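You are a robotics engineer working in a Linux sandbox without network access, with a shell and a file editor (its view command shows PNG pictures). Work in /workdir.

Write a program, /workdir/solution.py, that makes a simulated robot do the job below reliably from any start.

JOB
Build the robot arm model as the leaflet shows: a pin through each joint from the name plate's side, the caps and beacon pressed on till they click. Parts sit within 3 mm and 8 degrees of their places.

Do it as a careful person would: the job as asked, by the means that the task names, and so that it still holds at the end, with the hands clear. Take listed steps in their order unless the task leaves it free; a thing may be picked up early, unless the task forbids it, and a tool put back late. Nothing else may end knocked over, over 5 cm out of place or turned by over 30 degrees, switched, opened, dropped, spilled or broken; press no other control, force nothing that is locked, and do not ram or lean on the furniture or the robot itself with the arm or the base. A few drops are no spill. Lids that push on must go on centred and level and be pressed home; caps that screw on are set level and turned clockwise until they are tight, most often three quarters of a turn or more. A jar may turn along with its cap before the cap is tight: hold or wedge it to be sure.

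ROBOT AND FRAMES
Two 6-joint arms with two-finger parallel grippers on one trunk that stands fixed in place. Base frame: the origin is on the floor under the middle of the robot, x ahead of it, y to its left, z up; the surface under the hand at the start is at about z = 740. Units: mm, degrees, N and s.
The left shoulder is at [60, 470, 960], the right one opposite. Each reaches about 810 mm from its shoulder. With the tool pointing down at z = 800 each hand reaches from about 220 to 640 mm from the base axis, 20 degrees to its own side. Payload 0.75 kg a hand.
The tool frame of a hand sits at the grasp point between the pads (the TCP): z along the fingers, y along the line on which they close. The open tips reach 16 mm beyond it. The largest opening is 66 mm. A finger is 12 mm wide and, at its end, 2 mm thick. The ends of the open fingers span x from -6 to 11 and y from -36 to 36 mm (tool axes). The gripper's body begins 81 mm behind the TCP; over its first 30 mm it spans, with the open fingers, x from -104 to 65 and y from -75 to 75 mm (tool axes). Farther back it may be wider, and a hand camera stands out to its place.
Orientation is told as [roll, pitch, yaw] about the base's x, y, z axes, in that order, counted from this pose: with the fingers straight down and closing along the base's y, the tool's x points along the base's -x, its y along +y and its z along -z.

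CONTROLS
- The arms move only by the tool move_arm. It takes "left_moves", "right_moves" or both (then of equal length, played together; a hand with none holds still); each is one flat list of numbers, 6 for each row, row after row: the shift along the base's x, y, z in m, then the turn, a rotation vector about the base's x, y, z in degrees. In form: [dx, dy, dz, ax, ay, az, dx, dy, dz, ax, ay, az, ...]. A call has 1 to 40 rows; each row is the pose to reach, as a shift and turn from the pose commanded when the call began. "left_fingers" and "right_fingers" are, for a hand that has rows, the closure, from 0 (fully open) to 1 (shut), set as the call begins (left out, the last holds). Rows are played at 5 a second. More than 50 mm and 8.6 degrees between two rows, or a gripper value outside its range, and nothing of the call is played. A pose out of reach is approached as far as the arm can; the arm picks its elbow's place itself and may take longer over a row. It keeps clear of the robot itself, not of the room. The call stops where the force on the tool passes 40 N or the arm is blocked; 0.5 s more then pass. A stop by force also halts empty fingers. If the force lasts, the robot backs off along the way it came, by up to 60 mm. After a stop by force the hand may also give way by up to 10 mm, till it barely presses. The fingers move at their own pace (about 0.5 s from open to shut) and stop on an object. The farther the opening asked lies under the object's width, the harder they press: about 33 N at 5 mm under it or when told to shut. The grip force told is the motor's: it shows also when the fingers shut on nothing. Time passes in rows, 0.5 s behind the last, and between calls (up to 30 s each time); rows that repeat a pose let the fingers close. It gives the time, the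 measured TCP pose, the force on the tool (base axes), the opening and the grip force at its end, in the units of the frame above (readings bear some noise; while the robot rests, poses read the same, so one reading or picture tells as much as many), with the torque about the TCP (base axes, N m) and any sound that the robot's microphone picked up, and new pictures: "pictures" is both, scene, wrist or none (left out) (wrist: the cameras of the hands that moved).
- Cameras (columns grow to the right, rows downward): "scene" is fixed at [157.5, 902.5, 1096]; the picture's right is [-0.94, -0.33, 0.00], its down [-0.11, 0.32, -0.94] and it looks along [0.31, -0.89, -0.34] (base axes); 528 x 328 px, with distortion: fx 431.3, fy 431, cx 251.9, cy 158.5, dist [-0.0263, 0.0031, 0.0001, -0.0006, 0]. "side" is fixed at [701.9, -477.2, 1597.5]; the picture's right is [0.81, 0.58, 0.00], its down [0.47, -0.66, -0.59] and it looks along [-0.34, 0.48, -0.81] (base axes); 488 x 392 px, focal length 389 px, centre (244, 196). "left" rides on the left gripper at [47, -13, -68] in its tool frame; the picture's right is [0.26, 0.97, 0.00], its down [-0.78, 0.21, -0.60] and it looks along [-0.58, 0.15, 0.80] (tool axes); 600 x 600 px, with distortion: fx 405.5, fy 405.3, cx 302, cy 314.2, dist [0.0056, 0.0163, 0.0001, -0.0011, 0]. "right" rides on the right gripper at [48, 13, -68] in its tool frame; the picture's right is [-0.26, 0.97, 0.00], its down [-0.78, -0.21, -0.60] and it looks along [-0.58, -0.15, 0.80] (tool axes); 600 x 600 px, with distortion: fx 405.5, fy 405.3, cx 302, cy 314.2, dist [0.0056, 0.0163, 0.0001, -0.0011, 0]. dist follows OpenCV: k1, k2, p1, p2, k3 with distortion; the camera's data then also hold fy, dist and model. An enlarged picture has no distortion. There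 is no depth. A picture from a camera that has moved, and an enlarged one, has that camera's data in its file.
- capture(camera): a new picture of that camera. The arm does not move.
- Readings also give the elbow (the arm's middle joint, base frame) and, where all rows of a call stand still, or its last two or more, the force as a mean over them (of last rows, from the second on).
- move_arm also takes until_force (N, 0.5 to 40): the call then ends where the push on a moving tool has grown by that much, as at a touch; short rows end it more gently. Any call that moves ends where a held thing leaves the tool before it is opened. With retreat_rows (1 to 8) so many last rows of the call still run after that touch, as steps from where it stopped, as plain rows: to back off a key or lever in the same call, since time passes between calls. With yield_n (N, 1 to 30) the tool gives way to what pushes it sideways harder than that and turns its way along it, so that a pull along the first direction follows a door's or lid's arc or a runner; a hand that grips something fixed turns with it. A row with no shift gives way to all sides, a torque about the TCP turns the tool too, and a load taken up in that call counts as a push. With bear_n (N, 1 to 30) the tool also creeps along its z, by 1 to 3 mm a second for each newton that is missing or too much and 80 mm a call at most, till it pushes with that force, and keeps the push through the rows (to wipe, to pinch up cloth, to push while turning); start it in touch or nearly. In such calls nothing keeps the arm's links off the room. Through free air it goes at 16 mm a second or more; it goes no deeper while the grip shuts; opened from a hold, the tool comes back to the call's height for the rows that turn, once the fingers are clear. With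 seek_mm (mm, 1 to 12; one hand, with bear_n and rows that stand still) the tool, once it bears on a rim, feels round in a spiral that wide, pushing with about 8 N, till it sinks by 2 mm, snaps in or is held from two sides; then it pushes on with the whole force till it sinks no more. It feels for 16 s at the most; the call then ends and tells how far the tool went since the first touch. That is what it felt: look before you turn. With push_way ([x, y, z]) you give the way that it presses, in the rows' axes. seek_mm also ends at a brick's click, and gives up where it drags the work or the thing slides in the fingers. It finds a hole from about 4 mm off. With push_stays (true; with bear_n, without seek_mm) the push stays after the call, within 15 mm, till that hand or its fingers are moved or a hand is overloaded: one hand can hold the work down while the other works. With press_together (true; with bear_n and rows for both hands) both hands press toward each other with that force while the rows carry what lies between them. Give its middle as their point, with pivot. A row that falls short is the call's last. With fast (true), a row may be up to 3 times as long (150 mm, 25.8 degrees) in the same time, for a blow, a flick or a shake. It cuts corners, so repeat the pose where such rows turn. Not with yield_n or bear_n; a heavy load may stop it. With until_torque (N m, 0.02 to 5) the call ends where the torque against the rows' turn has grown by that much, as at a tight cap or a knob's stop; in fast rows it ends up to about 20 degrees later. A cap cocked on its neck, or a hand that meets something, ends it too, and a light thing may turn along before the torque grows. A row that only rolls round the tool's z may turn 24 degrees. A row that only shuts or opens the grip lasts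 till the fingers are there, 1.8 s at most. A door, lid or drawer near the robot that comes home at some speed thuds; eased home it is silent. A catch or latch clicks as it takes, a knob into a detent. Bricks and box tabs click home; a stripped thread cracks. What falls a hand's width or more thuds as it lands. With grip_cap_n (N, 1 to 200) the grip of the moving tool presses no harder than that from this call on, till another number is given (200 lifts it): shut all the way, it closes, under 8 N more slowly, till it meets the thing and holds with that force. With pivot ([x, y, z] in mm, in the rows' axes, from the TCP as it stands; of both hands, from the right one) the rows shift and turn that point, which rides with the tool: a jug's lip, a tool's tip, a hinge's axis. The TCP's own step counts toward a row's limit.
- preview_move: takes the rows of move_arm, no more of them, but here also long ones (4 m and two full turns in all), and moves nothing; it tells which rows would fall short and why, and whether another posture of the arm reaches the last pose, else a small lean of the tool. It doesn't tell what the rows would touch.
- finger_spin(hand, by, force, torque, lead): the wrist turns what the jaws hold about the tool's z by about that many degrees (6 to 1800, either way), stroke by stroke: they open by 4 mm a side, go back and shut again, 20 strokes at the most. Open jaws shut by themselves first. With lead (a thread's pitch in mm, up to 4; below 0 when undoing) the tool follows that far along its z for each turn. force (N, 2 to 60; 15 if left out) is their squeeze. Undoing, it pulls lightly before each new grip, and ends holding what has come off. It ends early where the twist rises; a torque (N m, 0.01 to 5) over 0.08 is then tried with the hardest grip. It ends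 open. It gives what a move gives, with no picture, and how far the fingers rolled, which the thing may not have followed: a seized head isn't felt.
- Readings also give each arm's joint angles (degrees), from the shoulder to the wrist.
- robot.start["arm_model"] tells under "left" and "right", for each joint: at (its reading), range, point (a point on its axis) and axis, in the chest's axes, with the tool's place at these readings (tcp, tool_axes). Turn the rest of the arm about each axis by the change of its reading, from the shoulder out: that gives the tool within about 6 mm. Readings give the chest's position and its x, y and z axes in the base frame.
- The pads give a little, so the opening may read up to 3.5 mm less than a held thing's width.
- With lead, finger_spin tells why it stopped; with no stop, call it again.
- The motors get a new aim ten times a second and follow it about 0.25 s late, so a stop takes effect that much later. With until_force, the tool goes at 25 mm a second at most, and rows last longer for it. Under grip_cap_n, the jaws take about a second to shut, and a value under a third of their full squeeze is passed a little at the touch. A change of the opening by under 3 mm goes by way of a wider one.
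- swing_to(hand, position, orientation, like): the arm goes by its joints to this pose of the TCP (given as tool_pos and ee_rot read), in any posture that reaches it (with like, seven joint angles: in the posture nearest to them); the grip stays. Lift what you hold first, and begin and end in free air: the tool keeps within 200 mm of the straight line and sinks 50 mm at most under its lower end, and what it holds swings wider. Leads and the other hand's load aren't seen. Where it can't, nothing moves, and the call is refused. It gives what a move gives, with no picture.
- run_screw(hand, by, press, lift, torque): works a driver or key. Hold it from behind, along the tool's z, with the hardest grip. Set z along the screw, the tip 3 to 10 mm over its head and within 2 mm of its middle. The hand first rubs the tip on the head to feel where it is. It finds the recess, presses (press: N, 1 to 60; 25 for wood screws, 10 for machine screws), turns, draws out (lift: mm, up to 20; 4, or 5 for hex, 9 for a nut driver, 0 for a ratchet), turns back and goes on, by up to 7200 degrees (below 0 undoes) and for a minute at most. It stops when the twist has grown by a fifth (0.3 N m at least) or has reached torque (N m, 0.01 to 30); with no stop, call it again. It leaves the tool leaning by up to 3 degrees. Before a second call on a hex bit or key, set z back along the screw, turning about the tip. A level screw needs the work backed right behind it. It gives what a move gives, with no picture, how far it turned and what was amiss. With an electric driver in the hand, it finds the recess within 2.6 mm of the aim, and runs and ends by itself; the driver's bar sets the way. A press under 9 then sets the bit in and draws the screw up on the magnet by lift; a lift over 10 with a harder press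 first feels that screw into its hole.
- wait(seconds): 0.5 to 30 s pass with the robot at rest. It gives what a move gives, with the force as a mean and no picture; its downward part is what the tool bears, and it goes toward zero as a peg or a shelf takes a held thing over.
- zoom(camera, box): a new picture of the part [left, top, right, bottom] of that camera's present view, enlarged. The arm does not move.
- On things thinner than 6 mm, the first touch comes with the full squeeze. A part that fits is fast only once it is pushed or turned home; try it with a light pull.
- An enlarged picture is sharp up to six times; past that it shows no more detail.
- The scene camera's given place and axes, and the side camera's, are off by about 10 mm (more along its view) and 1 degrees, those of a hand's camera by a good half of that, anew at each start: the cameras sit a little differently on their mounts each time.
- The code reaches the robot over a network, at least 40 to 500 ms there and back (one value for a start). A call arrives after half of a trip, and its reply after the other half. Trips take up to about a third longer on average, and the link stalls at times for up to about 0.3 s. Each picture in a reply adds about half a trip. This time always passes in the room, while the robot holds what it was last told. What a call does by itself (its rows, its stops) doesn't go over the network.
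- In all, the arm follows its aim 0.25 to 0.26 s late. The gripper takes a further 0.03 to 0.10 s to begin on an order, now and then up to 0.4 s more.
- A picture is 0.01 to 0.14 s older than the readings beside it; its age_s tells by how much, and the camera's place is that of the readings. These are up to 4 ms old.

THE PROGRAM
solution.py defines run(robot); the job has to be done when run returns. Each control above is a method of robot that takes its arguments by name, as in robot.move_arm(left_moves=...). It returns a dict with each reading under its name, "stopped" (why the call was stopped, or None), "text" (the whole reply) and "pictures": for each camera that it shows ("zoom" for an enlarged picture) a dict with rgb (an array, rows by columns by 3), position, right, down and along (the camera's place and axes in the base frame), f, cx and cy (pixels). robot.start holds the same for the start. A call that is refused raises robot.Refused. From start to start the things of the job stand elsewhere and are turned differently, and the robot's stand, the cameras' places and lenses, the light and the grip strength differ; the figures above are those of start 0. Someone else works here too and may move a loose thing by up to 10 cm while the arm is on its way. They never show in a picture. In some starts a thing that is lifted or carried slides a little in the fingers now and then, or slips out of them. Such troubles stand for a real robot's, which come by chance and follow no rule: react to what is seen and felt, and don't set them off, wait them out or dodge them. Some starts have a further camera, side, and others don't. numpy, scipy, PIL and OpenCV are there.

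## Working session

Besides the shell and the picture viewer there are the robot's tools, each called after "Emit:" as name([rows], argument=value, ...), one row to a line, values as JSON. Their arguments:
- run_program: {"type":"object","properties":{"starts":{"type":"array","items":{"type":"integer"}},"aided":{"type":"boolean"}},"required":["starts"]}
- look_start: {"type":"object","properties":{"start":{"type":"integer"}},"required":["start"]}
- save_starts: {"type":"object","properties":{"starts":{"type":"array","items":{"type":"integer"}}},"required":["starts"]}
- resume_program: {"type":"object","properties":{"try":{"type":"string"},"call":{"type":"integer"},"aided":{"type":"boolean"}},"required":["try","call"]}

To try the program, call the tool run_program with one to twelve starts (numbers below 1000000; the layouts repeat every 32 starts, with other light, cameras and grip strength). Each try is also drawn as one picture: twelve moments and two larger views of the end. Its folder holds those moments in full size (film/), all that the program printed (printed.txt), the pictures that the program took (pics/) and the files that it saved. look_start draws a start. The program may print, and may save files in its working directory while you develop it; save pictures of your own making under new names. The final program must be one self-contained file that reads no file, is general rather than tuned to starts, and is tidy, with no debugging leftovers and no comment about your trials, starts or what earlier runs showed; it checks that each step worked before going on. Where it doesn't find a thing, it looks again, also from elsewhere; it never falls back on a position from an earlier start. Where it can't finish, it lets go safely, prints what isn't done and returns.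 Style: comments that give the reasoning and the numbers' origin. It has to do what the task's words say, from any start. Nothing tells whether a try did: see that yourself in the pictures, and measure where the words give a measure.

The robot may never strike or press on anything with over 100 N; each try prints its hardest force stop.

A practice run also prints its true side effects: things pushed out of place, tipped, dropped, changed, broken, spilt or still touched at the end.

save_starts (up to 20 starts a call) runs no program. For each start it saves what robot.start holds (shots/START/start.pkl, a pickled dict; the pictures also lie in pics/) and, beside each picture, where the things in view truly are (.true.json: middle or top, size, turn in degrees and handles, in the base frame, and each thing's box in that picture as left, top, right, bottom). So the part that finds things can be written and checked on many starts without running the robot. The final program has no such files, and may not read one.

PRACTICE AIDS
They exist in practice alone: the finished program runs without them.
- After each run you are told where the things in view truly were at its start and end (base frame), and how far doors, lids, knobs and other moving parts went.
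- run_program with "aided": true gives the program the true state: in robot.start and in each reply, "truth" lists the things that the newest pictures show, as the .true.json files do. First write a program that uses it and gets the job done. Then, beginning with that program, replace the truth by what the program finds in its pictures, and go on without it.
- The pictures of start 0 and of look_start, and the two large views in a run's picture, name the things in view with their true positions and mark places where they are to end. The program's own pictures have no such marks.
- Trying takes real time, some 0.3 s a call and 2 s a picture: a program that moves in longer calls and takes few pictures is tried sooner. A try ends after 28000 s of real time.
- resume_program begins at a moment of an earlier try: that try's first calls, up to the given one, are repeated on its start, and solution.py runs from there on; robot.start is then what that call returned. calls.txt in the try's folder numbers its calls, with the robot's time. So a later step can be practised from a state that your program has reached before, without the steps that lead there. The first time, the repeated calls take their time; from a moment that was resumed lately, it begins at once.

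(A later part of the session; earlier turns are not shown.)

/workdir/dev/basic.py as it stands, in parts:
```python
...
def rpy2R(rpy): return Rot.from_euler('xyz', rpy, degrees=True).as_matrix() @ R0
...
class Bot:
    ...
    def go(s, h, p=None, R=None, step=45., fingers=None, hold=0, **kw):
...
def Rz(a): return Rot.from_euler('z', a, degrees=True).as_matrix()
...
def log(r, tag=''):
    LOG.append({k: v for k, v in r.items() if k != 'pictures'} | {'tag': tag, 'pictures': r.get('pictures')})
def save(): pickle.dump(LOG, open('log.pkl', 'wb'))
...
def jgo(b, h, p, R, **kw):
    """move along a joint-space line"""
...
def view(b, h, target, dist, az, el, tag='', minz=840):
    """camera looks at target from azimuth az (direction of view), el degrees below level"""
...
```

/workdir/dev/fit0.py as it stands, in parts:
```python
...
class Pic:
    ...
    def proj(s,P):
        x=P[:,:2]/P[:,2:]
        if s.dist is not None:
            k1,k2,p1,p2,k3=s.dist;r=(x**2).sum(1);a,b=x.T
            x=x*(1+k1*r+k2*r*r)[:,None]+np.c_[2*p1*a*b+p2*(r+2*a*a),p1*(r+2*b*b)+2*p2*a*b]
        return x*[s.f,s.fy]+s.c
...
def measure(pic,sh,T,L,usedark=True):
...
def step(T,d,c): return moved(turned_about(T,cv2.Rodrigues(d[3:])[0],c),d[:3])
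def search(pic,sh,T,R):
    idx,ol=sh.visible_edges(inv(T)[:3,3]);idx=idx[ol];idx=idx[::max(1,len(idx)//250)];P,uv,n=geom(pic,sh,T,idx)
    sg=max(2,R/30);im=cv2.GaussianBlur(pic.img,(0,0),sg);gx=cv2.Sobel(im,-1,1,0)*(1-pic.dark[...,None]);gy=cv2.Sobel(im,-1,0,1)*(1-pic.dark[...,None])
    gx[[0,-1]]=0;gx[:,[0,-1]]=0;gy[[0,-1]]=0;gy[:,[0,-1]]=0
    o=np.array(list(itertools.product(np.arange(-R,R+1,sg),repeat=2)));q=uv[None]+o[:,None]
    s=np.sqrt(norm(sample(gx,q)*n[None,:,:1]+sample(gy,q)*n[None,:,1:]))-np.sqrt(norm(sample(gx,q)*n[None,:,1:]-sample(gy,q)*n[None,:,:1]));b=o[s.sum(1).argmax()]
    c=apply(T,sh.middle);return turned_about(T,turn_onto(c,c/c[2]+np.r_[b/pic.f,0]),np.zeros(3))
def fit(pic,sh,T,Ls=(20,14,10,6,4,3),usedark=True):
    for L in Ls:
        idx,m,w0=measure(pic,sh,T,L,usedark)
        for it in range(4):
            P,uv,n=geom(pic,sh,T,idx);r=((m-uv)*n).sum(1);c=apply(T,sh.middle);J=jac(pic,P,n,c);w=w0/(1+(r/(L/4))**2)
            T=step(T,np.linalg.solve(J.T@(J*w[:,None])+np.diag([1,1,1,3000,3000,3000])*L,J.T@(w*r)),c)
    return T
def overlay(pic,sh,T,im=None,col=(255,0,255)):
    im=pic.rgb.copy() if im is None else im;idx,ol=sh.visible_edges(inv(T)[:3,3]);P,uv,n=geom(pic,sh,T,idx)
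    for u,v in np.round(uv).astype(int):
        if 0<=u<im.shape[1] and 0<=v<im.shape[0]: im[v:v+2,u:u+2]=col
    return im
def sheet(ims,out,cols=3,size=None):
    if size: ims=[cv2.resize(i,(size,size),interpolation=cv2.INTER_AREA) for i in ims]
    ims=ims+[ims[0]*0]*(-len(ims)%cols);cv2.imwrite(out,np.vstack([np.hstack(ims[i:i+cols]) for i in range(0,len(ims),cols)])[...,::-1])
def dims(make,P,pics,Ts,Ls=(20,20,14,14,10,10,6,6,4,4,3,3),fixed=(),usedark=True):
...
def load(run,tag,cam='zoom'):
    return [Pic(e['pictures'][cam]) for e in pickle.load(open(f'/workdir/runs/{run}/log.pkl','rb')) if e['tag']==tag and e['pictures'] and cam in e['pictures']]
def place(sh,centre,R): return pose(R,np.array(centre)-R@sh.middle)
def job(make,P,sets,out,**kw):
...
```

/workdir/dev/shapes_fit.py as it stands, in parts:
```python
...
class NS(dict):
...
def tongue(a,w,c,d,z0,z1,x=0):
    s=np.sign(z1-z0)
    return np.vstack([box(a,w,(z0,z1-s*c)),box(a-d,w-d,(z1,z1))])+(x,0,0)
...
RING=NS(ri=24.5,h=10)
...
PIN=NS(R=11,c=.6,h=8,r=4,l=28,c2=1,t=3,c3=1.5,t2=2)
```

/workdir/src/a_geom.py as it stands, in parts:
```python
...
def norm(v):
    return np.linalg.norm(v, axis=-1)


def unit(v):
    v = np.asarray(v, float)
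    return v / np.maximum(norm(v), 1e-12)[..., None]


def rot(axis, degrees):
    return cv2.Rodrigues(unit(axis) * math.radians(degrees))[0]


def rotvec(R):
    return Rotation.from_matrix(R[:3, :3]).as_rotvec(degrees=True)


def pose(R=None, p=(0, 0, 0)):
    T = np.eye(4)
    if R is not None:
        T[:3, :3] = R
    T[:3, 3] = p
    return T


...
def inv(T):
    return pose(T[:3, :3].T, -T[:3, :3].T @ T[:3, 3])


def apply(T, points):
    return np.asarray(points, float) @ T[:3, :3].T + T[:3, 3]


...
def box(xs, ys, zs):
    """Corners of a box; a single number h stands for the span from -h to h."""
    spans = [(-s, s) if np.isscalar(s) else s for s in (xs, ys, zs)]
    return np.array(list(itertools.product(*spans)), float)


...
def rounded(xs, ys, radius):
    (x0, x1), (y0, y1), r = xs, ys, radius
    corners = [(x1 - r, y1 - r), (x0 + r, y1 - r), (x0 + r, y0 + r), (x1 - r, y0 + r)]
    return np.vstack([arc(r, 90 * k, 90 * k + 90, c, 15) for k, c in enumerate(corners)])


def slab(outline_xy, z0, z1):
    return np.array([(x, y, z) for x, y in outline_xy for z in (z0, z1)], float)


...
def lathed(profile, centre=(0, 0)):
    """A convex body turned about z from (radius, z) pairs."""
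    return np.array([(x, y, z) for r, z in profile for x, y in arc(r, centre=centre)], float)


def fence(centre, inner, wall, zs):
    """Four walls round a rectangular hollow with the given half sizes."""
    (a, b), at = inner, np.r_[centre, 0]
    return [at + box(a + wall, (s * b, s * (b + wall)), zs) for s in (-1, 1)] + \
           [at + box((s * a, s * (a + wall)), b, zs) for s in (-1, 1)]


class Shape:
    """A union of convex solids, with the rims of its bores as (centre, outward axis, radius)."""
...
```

View /workdir/pics/l1.png

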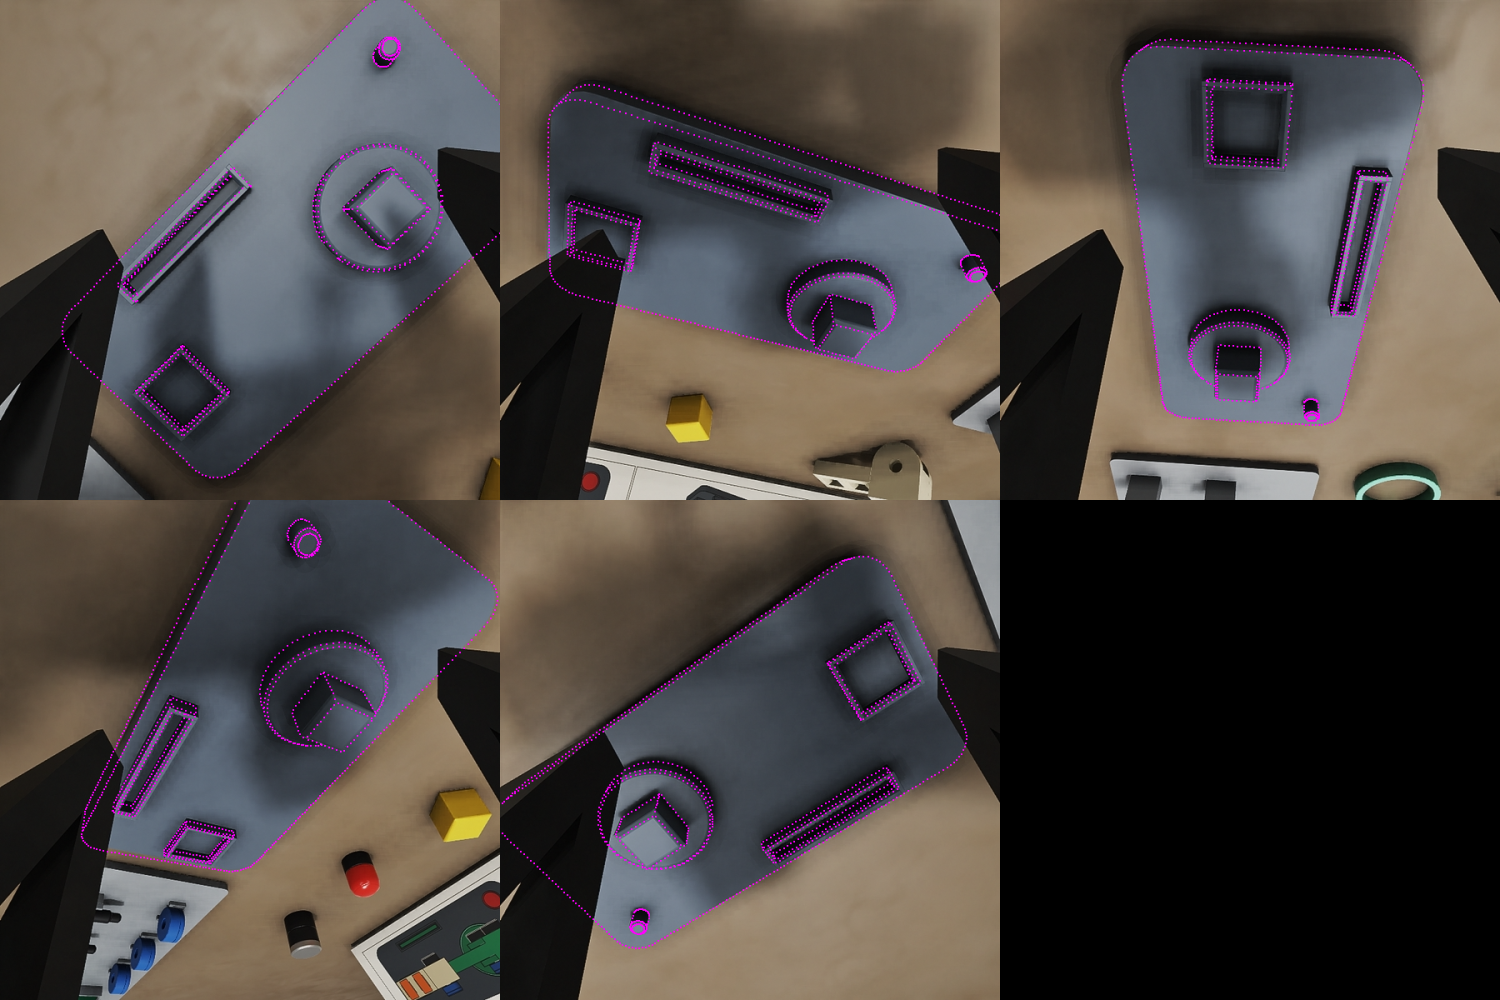

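```bash
cd /workdir; cat dev/basic.py > solution.py; cat >> solution.py <<'E'
def zoomat(robot,r,h,t,half,tag,corr=np.eye(3)):
    c=r['pictures'][h];d=corr@(np.array(t)-c['position']);z=d@c['along'];u=c['cx']+c['f']*d@c['right']/z;v=c['cy']+c['f']*d@c['down']/z;k=max(50,half*405/z)
    u=np.clip(u,k,600-k);v=np.clip(v,k,600-k)
    log(robot.zoom(camera=h,box=[int(u-k),int(v-k),int(u-k)+int(2*k),int(v-k)+int(2*k)]),tag)
def run(robot):
    b = Bot(robot)
    jgo(b,'left',[300,420,1000],rpy2R([0,0,0]))
    corr=Rot.from_rotvec([4.4,3,0],degrees=True).as_matrix()
    B=lambda p: Rz(-89)@(np.array(p)-[35,-8,0])+[472,-49-5,740+14]
    for az,el in ((0,88),(20,50),(90,50),(150,65)):
        r=view(b,'right',B([60,-15,20]),200,az,el,'base',820)
        for n,p,half in (('pocket',[110,0,18],22),('slot',[62,-46,18],40),('post',[0,0,28],32)): zoomat(robot,r,'right',B(p),half,n,corr)
    for az,el in ((30,45),(70,48)):
        r=view(b,'right',[617,-167,754],230,az,el,'mb',815)
        for n,p in (('motor',[617,-207,754]),('beacon',[618,-128,754]),('cube',[618,-49,751])): zoomat(robot,r,'right',np.array(p)+[0,-5,14],25,n,corr)
    r=view(b,'right',[478,-261,755],190,90,50,'pin',805)
    for n,p,half in (('pin',[450,-261,757],28),('cap',[507,-261,757],20),('plate',[475,-363,761],40)): zoomat(robot,r,'right',np.array(p)+[0,-5,14],half,n,corr)
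    b.go('right',b.cmd['right'][0]+[0,0,150])
    R=rpy2R([0,-55,90]);jgo(b,'right',[400,-150,1010],R)
    for yaw,f in ((0,0),(90,0),(90,1),(-90,.5),(45,0),(-135,0)):
        jgo(b,'left',[440,90,940],rpy2R([0,0,yaw]));b.go('left',fingers=f,hold=3)
        log(robot.capture(camera='right'),'grip');print(b.last['left_width'])
    for f in (0,.25,.5,.67,.8,1):
        log(b.go('left',fingers=f,hold=3,pictures='wrist'),'fingers');print(f,b.last['left_width'],b.last['left_grip_force'])
    save()
E
```

```text
(no output)
```

Emit:
run_program(starts=[0], aided=true)

```text
start 0: the program ran to its end; ended at 99 s after 67 calls; force stops 0; side effects: none; picture: runs/007_start0/film.png
truly, at the start (base frame, mm): model base middle [472.0, -49.0, 760.0], turned -89.0 degrees; pale green base ring middle [361.0, 131.0, 745.0], turned -95.0 degrees; green shoulder middle [666.0, 269.0, 769.0], turned -6.0 degrees; model motor middle [617.0, -207.0, 754.0], turned 30.0 degrees; cream upper arm middle [406.0, 433.0, 747.0], turned 121.0 degrees; green forearm middle [254.0, 65.0, 761.0], turned 72.0 degrees; steel counterweight middle [341.0, -299.0, 747.0], turned 76.0 degrees; cream gripper head middle [636.0, 95.0, 753.0], turned -38.0 degrees; orange finger middle [485.0, 138.0, 774.0], turned -90.0 degrees; orange finger middle [538.0, 138.0, 774.0], turned -90.0 degrees; black joint pin middle [450.0, -213.0, 757.0], turned -90.0 degrees; black joint pin middle [450.0, -261.0, 757.0], turned -90.0 degrees; black joint pin middle [450.0, -309.0, 757.0], turned -90.0 degrees; yellow cube middle [618.0, -49.0, 751.0], turned 34.0 degrees; green name plate middle [475.0, -363.0, 761.0], turned 0.0 degrees; blue pin cap middle [507.0, -213.0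, 757.0], turned -90.0 degrees
truly, at the end (base frame, mm): model base middle [472.0, -49.0, 760.0], turned -89.0 degrees; pale green base ring middle [361.0, 131.0, 745.0], turned -95.0 degrees; green shoulder middle [666.0, 269.0, 769.0], turned -6.0 degrees; model motor middle [617.0, -207.0, 754.0], turned 30.0 degrees; cream upper arm middle [406.0, 433.0, 747.0], turned 121.0 degrees; green forearm middle [254.0, 65.0, 761.0], turned 72.0 degrees; steel counterweight middle [341.0, -299.0, 747.0], turned 76.0 degrees; cream gripper head middle [636.0, 95.0, 753.0], turned -38.0 degrees; orange finger middle [485.0, 138.0, 774.0], turned -90.0 degrees; orange finger middle [538.0, 138.0, 774.0], turned -90.0 degrees; black joint pin middle [450.0, -213.0, 757.0], turned -90.0 degrees; black joint pin middle [450.0, -261.0, 757.0], turned -90.0 degrees; black joint pin middle [450.0, -309.0, 757.0], turned -90.0 degrees; yellow cube middle [618.0, -49.0, 751.0], turned 34.0 degrees; green name plate middle [475.0, -363.0, 761.0], turned 0.0 degrees; blue pin cap middle [507.0, -213.0, 757.0], turned -90.0 degrees
66.2
66.2
0.3
33.0
66.1
66.1
0 66.1 0.1
0.25 50.1 0.0
0.5 33.1 0.0
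0.67 22.0 0.0
0.8 13.1 0.2
1 0.0 25.8
```

```bash
cd /workdir/dev; python3 - <<'E'
from fit0 import *
sheet([p.rgb[::-1,::-1].copy() for p in load('007_start0','grip','right')]+[p.rgb for p in load('007_start0','fingers','left')[::2][:2]+load('007_start0','fingers','left')[5:]],'/tmp/a.png',3)
im=cv2.imread('/tmp/a.png');cv2.imwrite('/workdir/pics/l1.png',((im/255.)**.55*255).astype(np.uint8))
E
```

```text
(no output)
```

View /workdir/pics/l1.png

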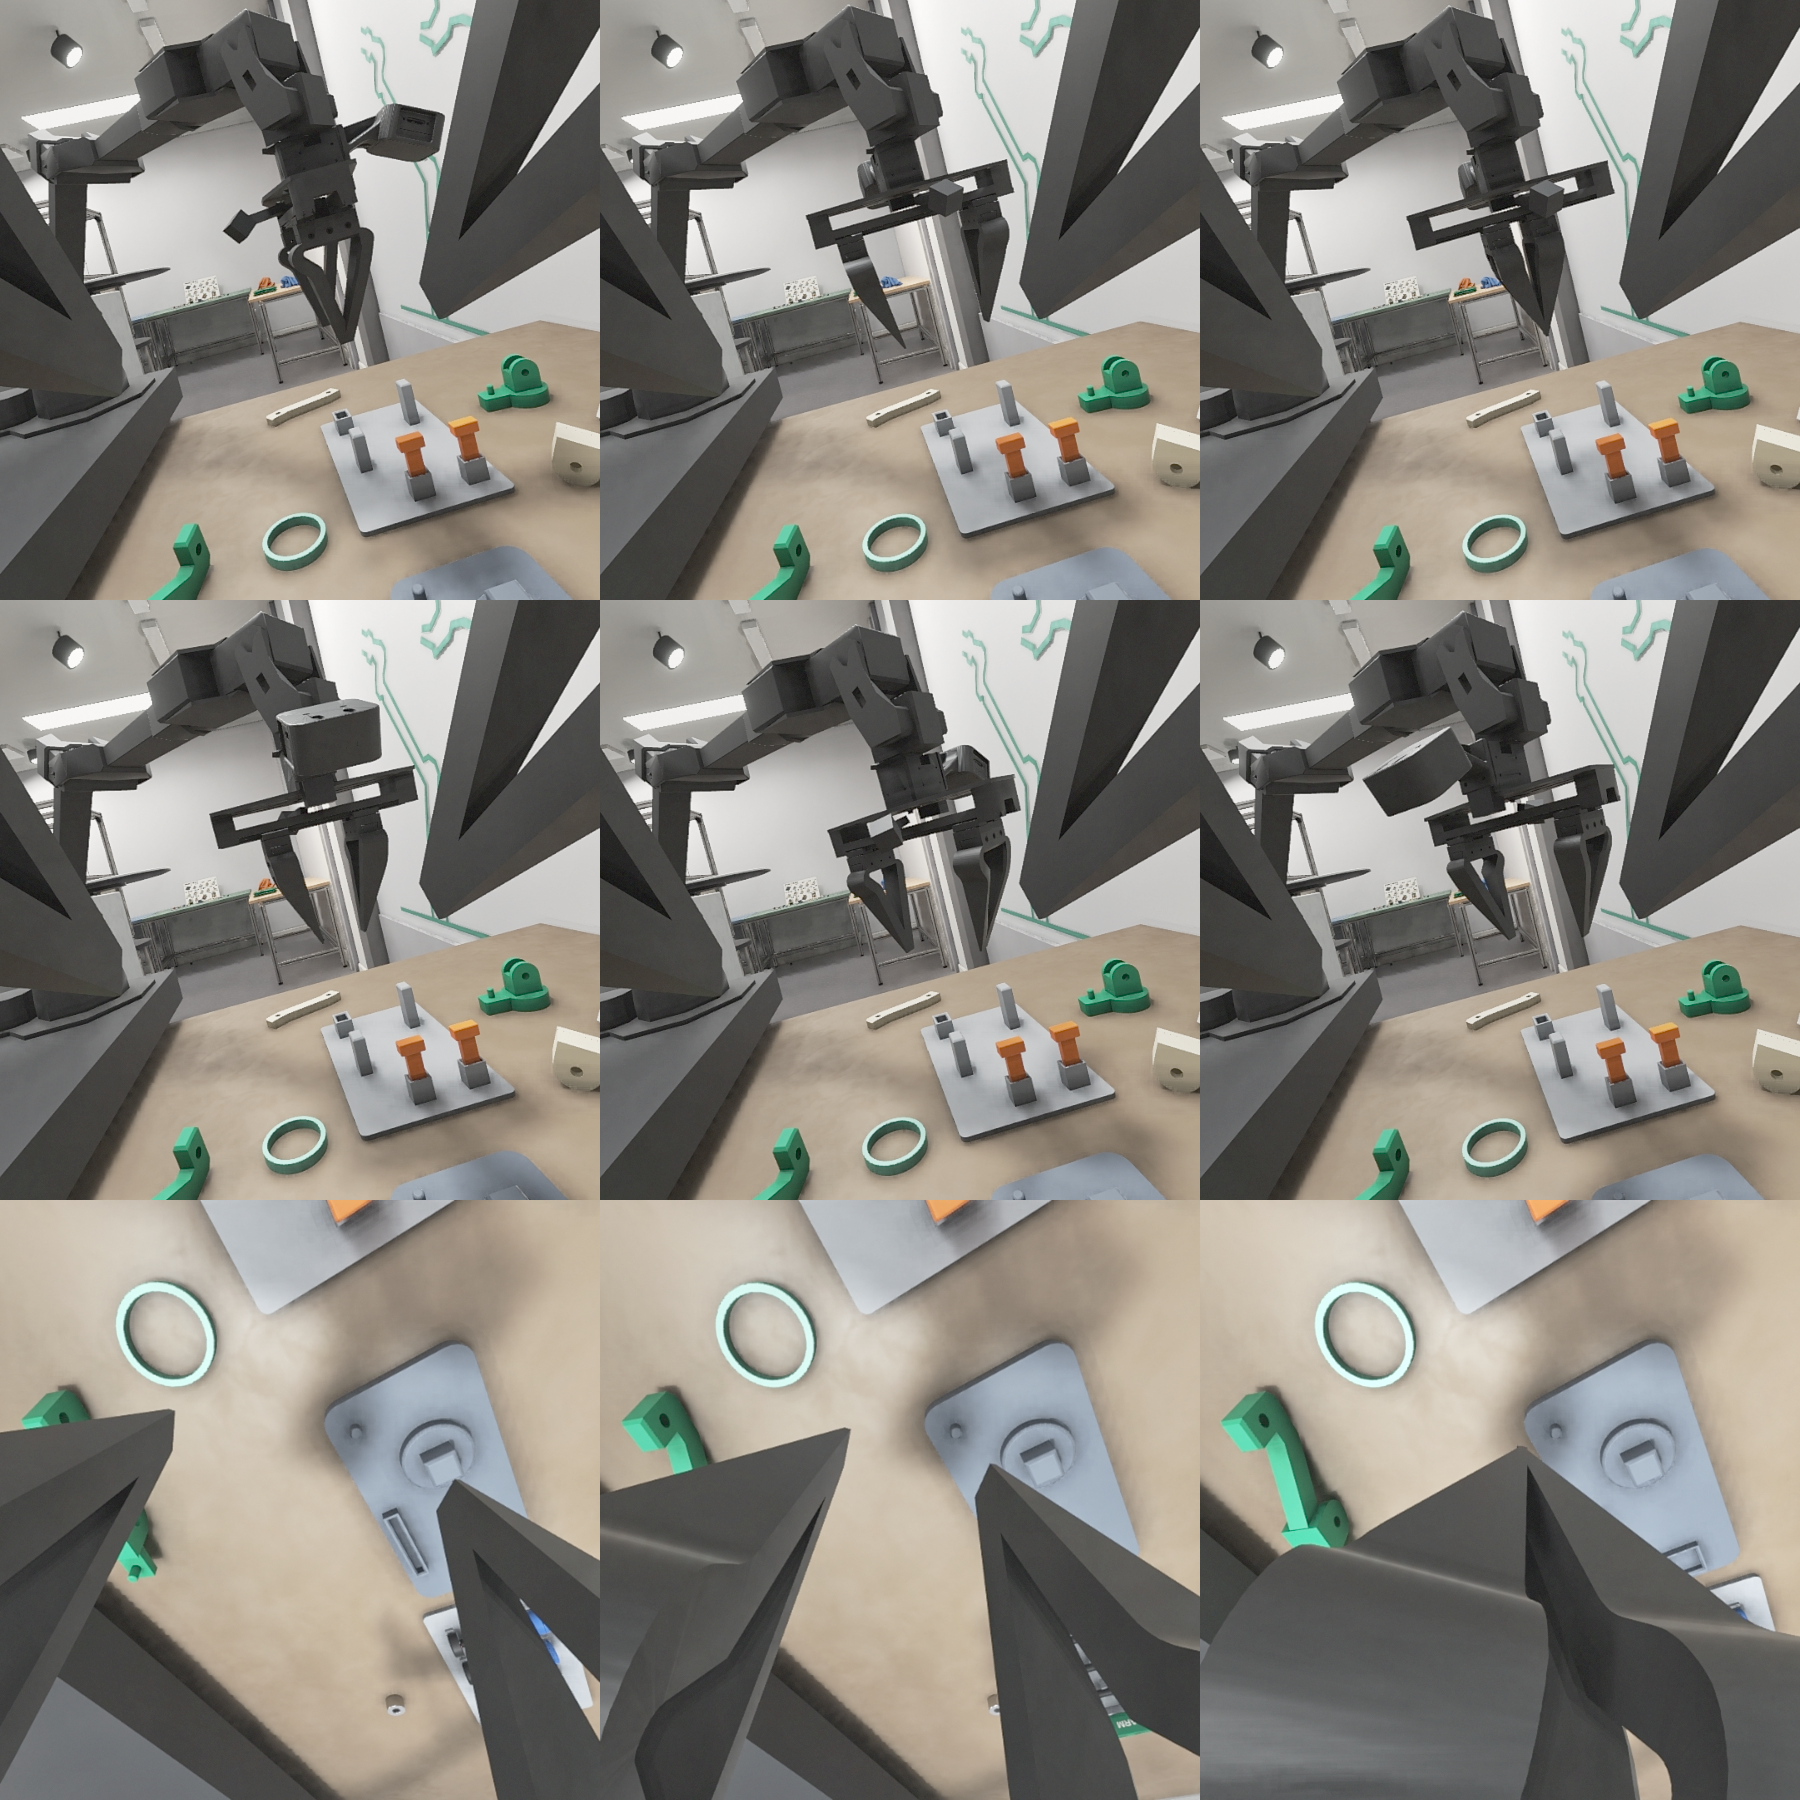

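```bash
cd /workdir/dev; python3 - <<'E'
from fit0 import *
ims=[]
for h in ('left','right'):
    acc=np.zeros((600,600,3));
    for s in range(32):
        d=pickle.load(open(f'../shots/{s}/start.pkl','rb'));acc+=d['pictures'][h]['rgb']
    ims.append((acc/32).astype(np.uint8))
sheet(ims,'/workdir/pics/l1.png',2)
E
```

```text
(no output)
```

View /workdir/pics/l1.png

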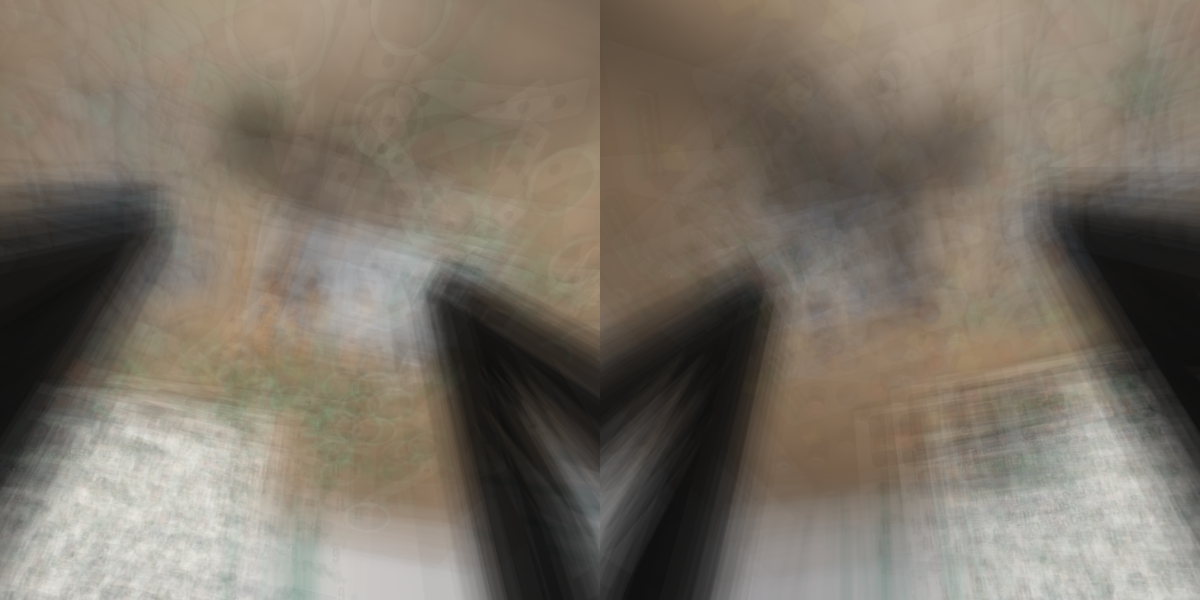

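```bash
cd /workdir/dev; cat > f3.py <<'E'
from fit0 import *
import fit0
from scipy.optimize import least_squares
def nominal(h):
    s=1 if h=='left' else -1
    U,_,V=np.linalg.svd(np.c_[[.256*s,.967,0],[-.776,.205*s,-.597],[-.577,.152*s,.802]]);return pose(U@V,[47.3,-12.5*s,-68])
pics=load('007_start0','fingers','left');ws=[66.1,50.1,33.1,22,13.1,0]
def tri(obs,C):
    A=np.zeros((3,3));b=np.zeros(3)
    for w,s,uv in obs:
        d=unit(C[:3,:3]@np.r_[(np.array(uv)-pics[0].c)/pics[0].f,1])*[1,s,1];o=C[:3,3]*[1,s,1]-[0,w/2,0];M=np.eye(3)-np.outer(d,d);A+=M;b+=M@o
    return np.linalg.solve(A,b)
C=nominal('left')
print(tri([(66.1,-1,(174,210)),(33.1,-1,(250,230))],C),tri([(66.1,1,(457,279)),(33.1,1,(390,264))],C))
print(tri([(66.1,-1,(172,251)),(33.1,-1,(244,266))],C),tri([(66.1,1,(438,315)),(33.1,1,(375,298))],C))
print(tri([(66.1,-1,(139,265)),(33.1,-1,(226,297))],C),tri([(66.1,1,(472,348)),(33.1,1,(401,332))],C))
def finger(P): return np.array([(P.xa,P.y0,16),(P.xa,P.y0+P.t0,16),(P.xb,P.y0,16),(P.xb,P.y0+P.t0,16),(P.xr,P.y1,-45),(P.xr,P.y2,-45),(P.xl,P.y1,-45),(P.xl,P.y2,-45)])
def jaws(P,w): f=finger(P)+[0,w/2,0]; return Shape([f,f*[1,-1,1]],spacing=1)
P=NS(xa=5,xb=-5,y0=0,t0=1.5,xr=28,xl=-25,y1=0,y2=19)
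T=inv(C);p=pics[0];p.dark*=0;T=search(p,jaws(P,66.1),T,30)
def clip(sh,T):
    k=(apply(T,sh.edge)[:,2]>15)&(sh.edge[:,2]>-38)
    for a in ('edge','edge_way','face1','face2','hollow','sharp'): setattr(sh,a,getattr(sh,a)[k])
    return sh
keys=['xb','t0','xr','xl','y1','y2','y0']
for L in (30,30,25,20,20,14,14,10,6,4,3,2):
    ms=[]
    for p,w in list(zip(pics,ws))[:5]:
        sh=clip(jaws(P,w),T);
        if L>6: sh.sharp[:]=False
        idx,m,w0=measure(p,sh,T,L,False);V=sh.corners;e=sh.edge[idx];d=sh.edge_way[idx]
        dist=norm(np.cross(V[None]-e[:,None],d[:,None]));ab=np.argsort(dist,1)[:,:2];sa=norm(e-V[ab[:,0]])/norm(V[ab[:,1]]-V[ab[:,0]]);ms.append((p,w,ab,sa,m,w0))
    def res(x):
        Q=NS(P,**{k:P[k]+v for k,v in zip(keys,x[6:])});T2=step(T,x[:6],np.zeros(3));r=[x[6:]*.3]
        for p,w,ab,sa,m,w0 in ms:
            f=finger(Q)+[0,w/2,0];V=apply(T2,np.vstack([f,f*[1,-1,1]]));a,b=V[ab[:,0]],V[ab[:,1]];e=a+(b-a)*sa[:,None];uv=p.proj(e);t=unit(p.proj(e+.1*unit(b-a))-uv);r.append(w0*((m-uv)[:,0]*t[:,1]-(m-uv)[:,1]*t[:,0]))
        return np.concatenate(r)
    s=least_squares(res,np.zeros(6+len(keys)),loss='cauchy',f_scale=L/4,x_scale=[1,1,1,.01,.01,.01]+[1]*len(keys));P=NS(P,**{k:P[k]+v for k,v in zip(keys,s.x[6:])});T=step(T,s.x[:6],np.zeros(3))
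print(np.median(np.abs(s.fun)),{k:round(float(v),2) for k,v in P.items()},inv(T)[:3,3],rotvec(inv(T)@inv(C)))
ims=[overlay(p,clip(jaws(P,w),T),T) for p,w in list(zip(pics,ws))[::2]]
out={}
for h in ('left','right'):
  L=[]
  for st in range(32):
    d=pickle.load(open(f'../shots/{st}/start.pkl','rb'));p=Pic(d['pictures'][h]);p.dark*=0;p.img=np.minimum(p.img,55)*3;T0=inv(nominal(h));sh=clip(jaws(P,d[h+'_width']),T0);sh.sharp[:]=False
    T=fit(p,sh,search(p,sh,T0,45),(30,20,20,14,14,10,10,6,6),False);p.img=Pic(d['pictures'][h]).img;T=fit(p,sh,T,(4,3,3,2,2,2),False);L.append(np.r_[inv(T)[:3,3]-nominal(h)[:3,3],rotvec(inv(T)@inv(nominal(h)))])
  L=np.array(L);print(h,np.median(L,0),L.std(0),L.min(0),L.max(0))
sheet(ims,'/workdir/pics/l1.png',3,450)
E
python3 f3.py
```

```text
[ 7.49 -2.92 14.4 ] [ 8.57  1.77 11.82]
[-2.23 -3.22 14.5 ] [-1.05  1.62 11.06]
[ 3.76 -1.52 -5.22] [ 0.62  4.79 -2.26]
0.1374450831927191 {'xa': 5.0, 'xb': -4.98, 'y0': -0.12, 't0': 1.67, 'xr': 10.8, 'xl': -33.93, 'y1': 6.41, 'y2': 29.48} [ 38.2  -14.75 -70.66] [0.33 4.78 0.21]
left [-12.34  -0.61  -5.18  -0.01   5.4   -0.07] [4.87 4.03 4.82 0.62 0.56 1.4 ] [-19.23  -7.27 -16.82  -0.74   3.07  -1.56] [-1.99 11.42  2.    2.91  6.33  7.58]
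right [-11.72   0.17  -4.58   0.11   5.34   0.17] [3.99 3.73 5.07 0.42 0.44 0.85] [-17.86  -7.95 -14.53  -1.44   4.69  -2.88] [-1.2   8.26  6.86  0.8   6.42  2.76]
```

View /workdir/pics/l1.png

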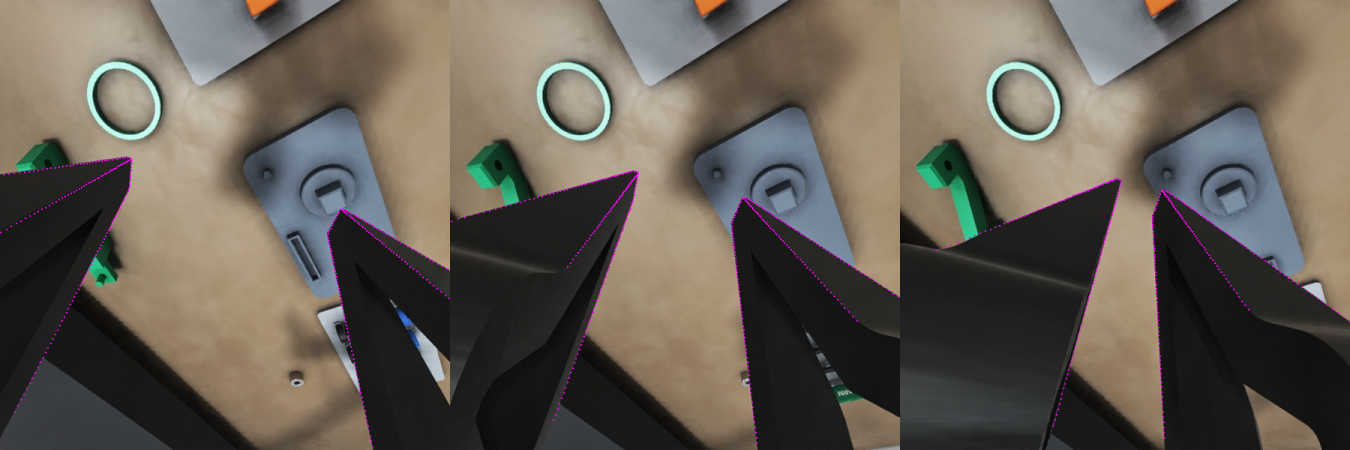

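```bash
cd /workdir/dev; cat > f4.py <<'E'
from fit0 import *
f=np.array([(5,-.12,16),(5,1.55,16),(-4.98,-.12,16),(-4.98,1.55,16),(10.8,6.41,-45),(10.8,29.48,-45),(-33.93,6.41,-45)])
R=rot(Y,-5.37);print(((f-[47.3-12.0,0,-68-4.9])@R.T+[47.3,0,-68]))
sheet([p.rgb[::-1,::-1].copy() for t in ('motor','beacon','cube','pin','cap','plate') for p in load('007_start0',t)[:1]]+[p.rgb[::-1,::-1].copy() for t in ('pocket','slot','post') for p in load('007_start0',t)[:3:2]],'/workdir/pics/l1.png',4,450)
E
python3 f4.py
```

```text
[[  8.81  -0.12  17.67]
 [  8.81   1.55  17.67]
 [ -1.12  -0.12  16.74]
 [ -1.12   1.55  16.74]
 [ 20.3    6.41 -42.52]
 [ 20.3   29.48 -42.52]
 [-24.24   6.41 -46.7 ]]
```

View /workdir/pics/l1.png

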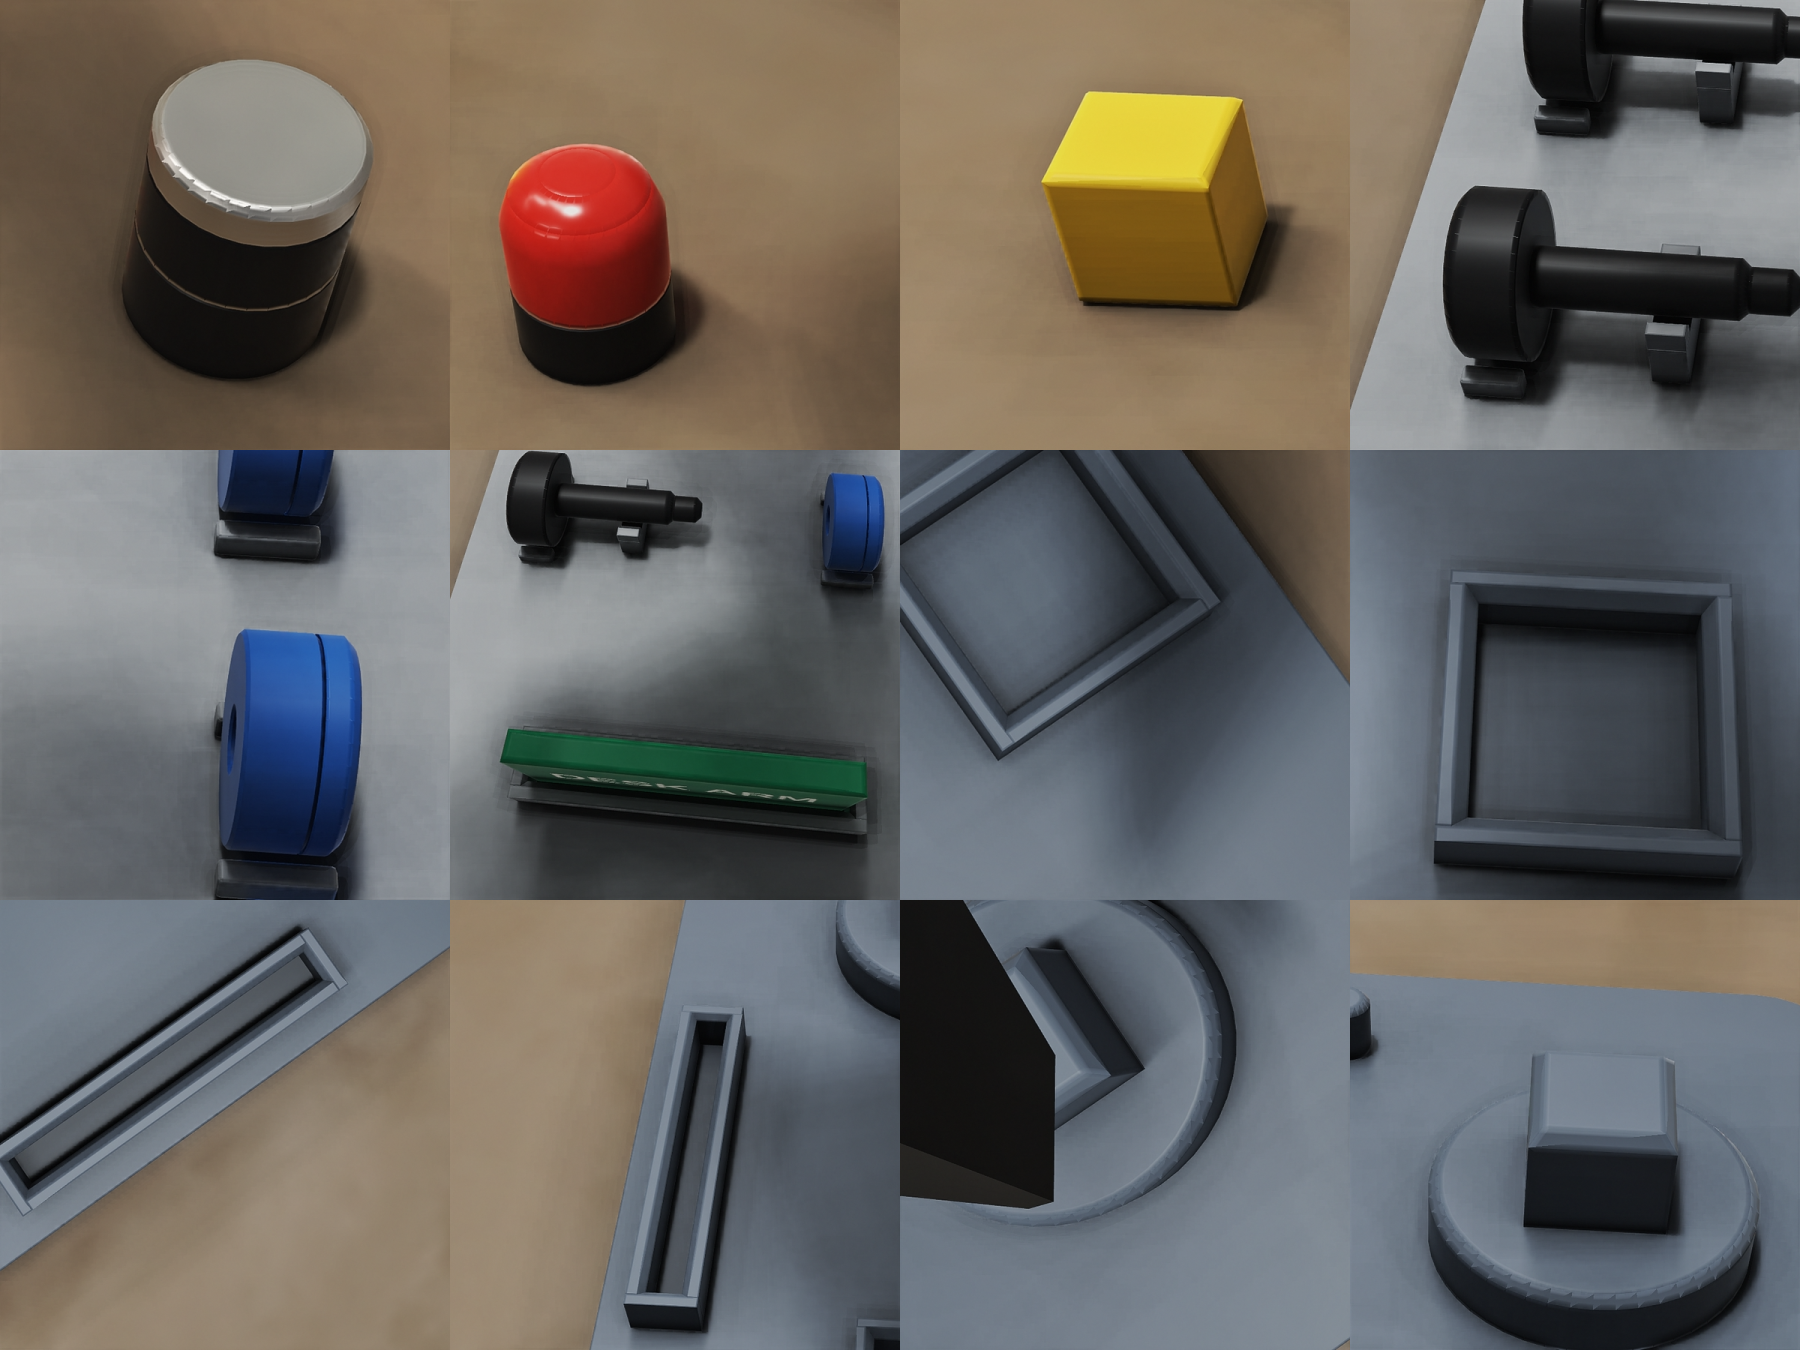

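```bash
cd /workdir/dev; cat >> shapes_fit.py <<'E'
def fence2(centre, inner, wall, zs, lead):
    (a,b),at,(z0,z1)=inner,np.r_[centre,0],zs
    S=[]
    for s in (-1,1):
        S.append(at+np.array([(x,s*(b+u),z) for x in (-a-wall,a+wall) for u,z in ((0,z0),(0,z1-lead),(lead,z1),(wall,z1),(wall,z0))]))
        S.append(at+np.array([(s*(a+u),y,z) for y in (-b-lead,b+lead) for u,z in ((0,z0),(0,z1-lead),(lead,z1),(wall,z1),(wall,z0))]))
    return S
def base(P):
    s=[slab(rounded((P.x0,P.x0+194),(P.y0,P.y0+100),P.cr),0,P.h),
       lathed([(P.br,P.h),(P.br,P.bz-P.bc),(P.br-P.bc,P.bz)]),
       np.vstack([box(P.pw,P.pw,(P.bz,P.pz-P.pc)),box(P.pw-P.pd,P.pw-P.pd,(P.pz,P.pz))]),
       lathed([(P.gr,P.h),(P.gr,P.gz-1.2),(P.gr-1.2,P.gz)],(P.gx,P.gy))]
    s+=fence2((P.kx,0),(P.ki,P.ki),P.kw,(P.h,P.kz),P.kl)+fence2((P.sx,P.sy),(P.sa,P.sb),P.sw,(P.h,P.sz),P.sl)
    return Shape(s,spacing=1.5)
BASE=NS(x0=-62,y0=-58,cr=14,h=14,br=24,bz=24,bc=1.5,pw=10,pz=40,pc=2,pd=2,gr=4,gz=23,gx=-42,gy=-40,kx=110,ki=11.5,kw=3,kz=19,kl=1.5,sx=62,sy=-46,sa=30.5,sb=3,sw=3,sz=22,sl=1.5)
def bevelled(xs,ys,zs,c):
    B=box(xs,ys,zs);m=B.mean(0);s=np.sign(B-m)
    return np.vstack([B-s*c*(1-e) for e in np.eye(3)])
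def motor(P): return Shape([lathed([(12,0),(12,P.h-P.c),(12-P.c,P.h)])],spacing=1)
def beacon(P): return Shape([lathed([(P.r,0),(P.r,P.z1),(P.r2,P.z2),(P.r3,P.h)])],spacing=1)
def cube(P): return Shape([bevelled(11,11,(0,22),P.c)],spacing=1)
def cap(P): return Shape([lathed([(11-P.c0,0),(11,P.c0),(11,P.h-P.c),(11-P.c,P.h)])],[((0,0,0),(0,0,-1),P.r)],spacing=1)
def weight(P): return Shape([lathed([(10,0),(10,14)])],[((0,0,14),(0,0,1),P.r)],spacing=1)
def ftray(P):
    S=[slab(rounded((P.x0,P.x1),(P.y0,P.y1),6),0,6)]
    for y in (-26.5,26.5):
        S+=fence((0,y),(P.a,P.b),P.w,(6,P.h))+[box(P.sa,P.sb,(6,P.t))+(0,y,0),bevelled(6,12,(P.t,63),1)+(0,y,0)]
    S+=[tongue(P.ta,P.tb,2,2,6,P.h1)+(P.p1x,P.p1y,0),tongue(P.ta,P.tb,2,2,6,P.h2)+(P.p2x,P.p2y,0)]+fence((P.p3x,P.p3y),(P.fa,P.fb),P.fw,(6,P.h3))
    return Shape(S,spacing=2)
E
cat > f5.py <<'E'
from fit0 import *
pics=load('005_start0','base');_,Ts=pickle.load(open('/tmp/base2.pkl','rb'))
for p in pics:
    m=np.zeros((600,600),np.uint8); cv2.fillPoly(m,[np.array([(0,360),(120,265),(158,320),(100,600),(0,600)]),np.array([(518,170),(600,175),(600,380),(518,245)])],1); p.dark=m
sh=base(BASE);W=place(sh,[472,-49,760],rot(Z,-89))
full=load('007_start0','base','right');E=pose(rot(Z,0));TT=[]
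for i,p in enumerate(full):
    C=pose(Rotation.from_rotvec([-4.4,-3,0],degrees=True).as_matrix()@p.T[:3,:3],p.T[:3,3]+[0,5,-14]);T=inv(C)@W;T=fit(p,sh,search(p,sh,T,25),(10,8,6,4,3,2))
    for t in ('pocket','slot','post'):
        z=load('007_start0',t)[i];pics.append(z);Ts.append(T)
P,Ts=dims(base,BASE,pics,Ts,Ls=(8,6,5,4,3,3,2,2))
def corr(ps):
    for p in ps: p.T=pose(Rotation.from_rotvec([-4.4,-3,0],degrees=True).as_matrix()@p.T[:3,:3],p.T[:3,3]+[0,5,-14]);p.dark*=0
    return ps
job(motor,NS(h=29,c=1.5),[(corr(load('007_start0','motor')),[617,-207,754.5],np.eye(3))],'/tmp/a1.png',usedark=False)
job(beacon,NS(r=10,z1=20,r2=8,z2=25,r3=4,h=27),[(corr(load('007_start0','beacon')),[618,-128,753.5],np.eye(3))],'/tmp/a2.png',usedark=False,fixed=('r',))
job(cube,NS(c=.8),[(corr(load('007_start0','cube')),[618,-49,751],rot(Z,34))],'/tmp/a3.png',usedark=False)
job(pin,PIN,[(corr(load('007_start0','pin')+load('005_start0','pin')),[450,-261,757],rot(Y,90))],'/tmp/a4.png',usedark=False)
job(cap,NS(c0=.4,c=1,h=11,r=3.5),[(corr(load('007_start0','cap')+load('005_start0','pin')),[507,-261,757],rot(Y,90))],'/tmp/a5.png',usedark=False)
job(ring,RING,[(load('006_start0','ring'),[361,131,745],np.eye(3))],'/tmp/a6.png')
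sheet([cv2.imread(f'/tmp/a{i}.png')[:600,k:k+600,::-1] for i in range(1,7) for k in (0,600)],'/workdir/pics/l1.png',6,300)
E
python3 f5.py
```

```text
med|r| 0.24 x0=-61.73, y0=-58.05, cr=13.54, h=13.13, br=24.03, bz=23.19, bc=1.51, pw=10.00, pz=39.23, pc=2.02, pd=1.82, gr=3.97, gz=22.32, gx=-42.06, gy=-40.11, kx=109.41, ki=11.49, kw=2.84, kz=19.19, kl=1.52, sx=62.24, sy=-46.14, sa=30.62, sb=3.03, sw=2.79, sz=21.19, sl=1.12
med|r| 0.58 h=29.72, c=0.02
med|r| 0.22 z1=19.89, r2=8.53, z2=24.14, r3=4.89, h=27.02
med|r| 0.46 c=0.00
med|r| 0.51 R=10.61, c=-0.01, h=8.54, r=3.85, l=26.88, c2=1.07, t=2.88, c3=1.60, t2=1.65
med|r| 0.33 c0=0.00, c=0.01, h=10.88, r=3.61
med|r| 0.24 ri=24.61, h=9.43
```

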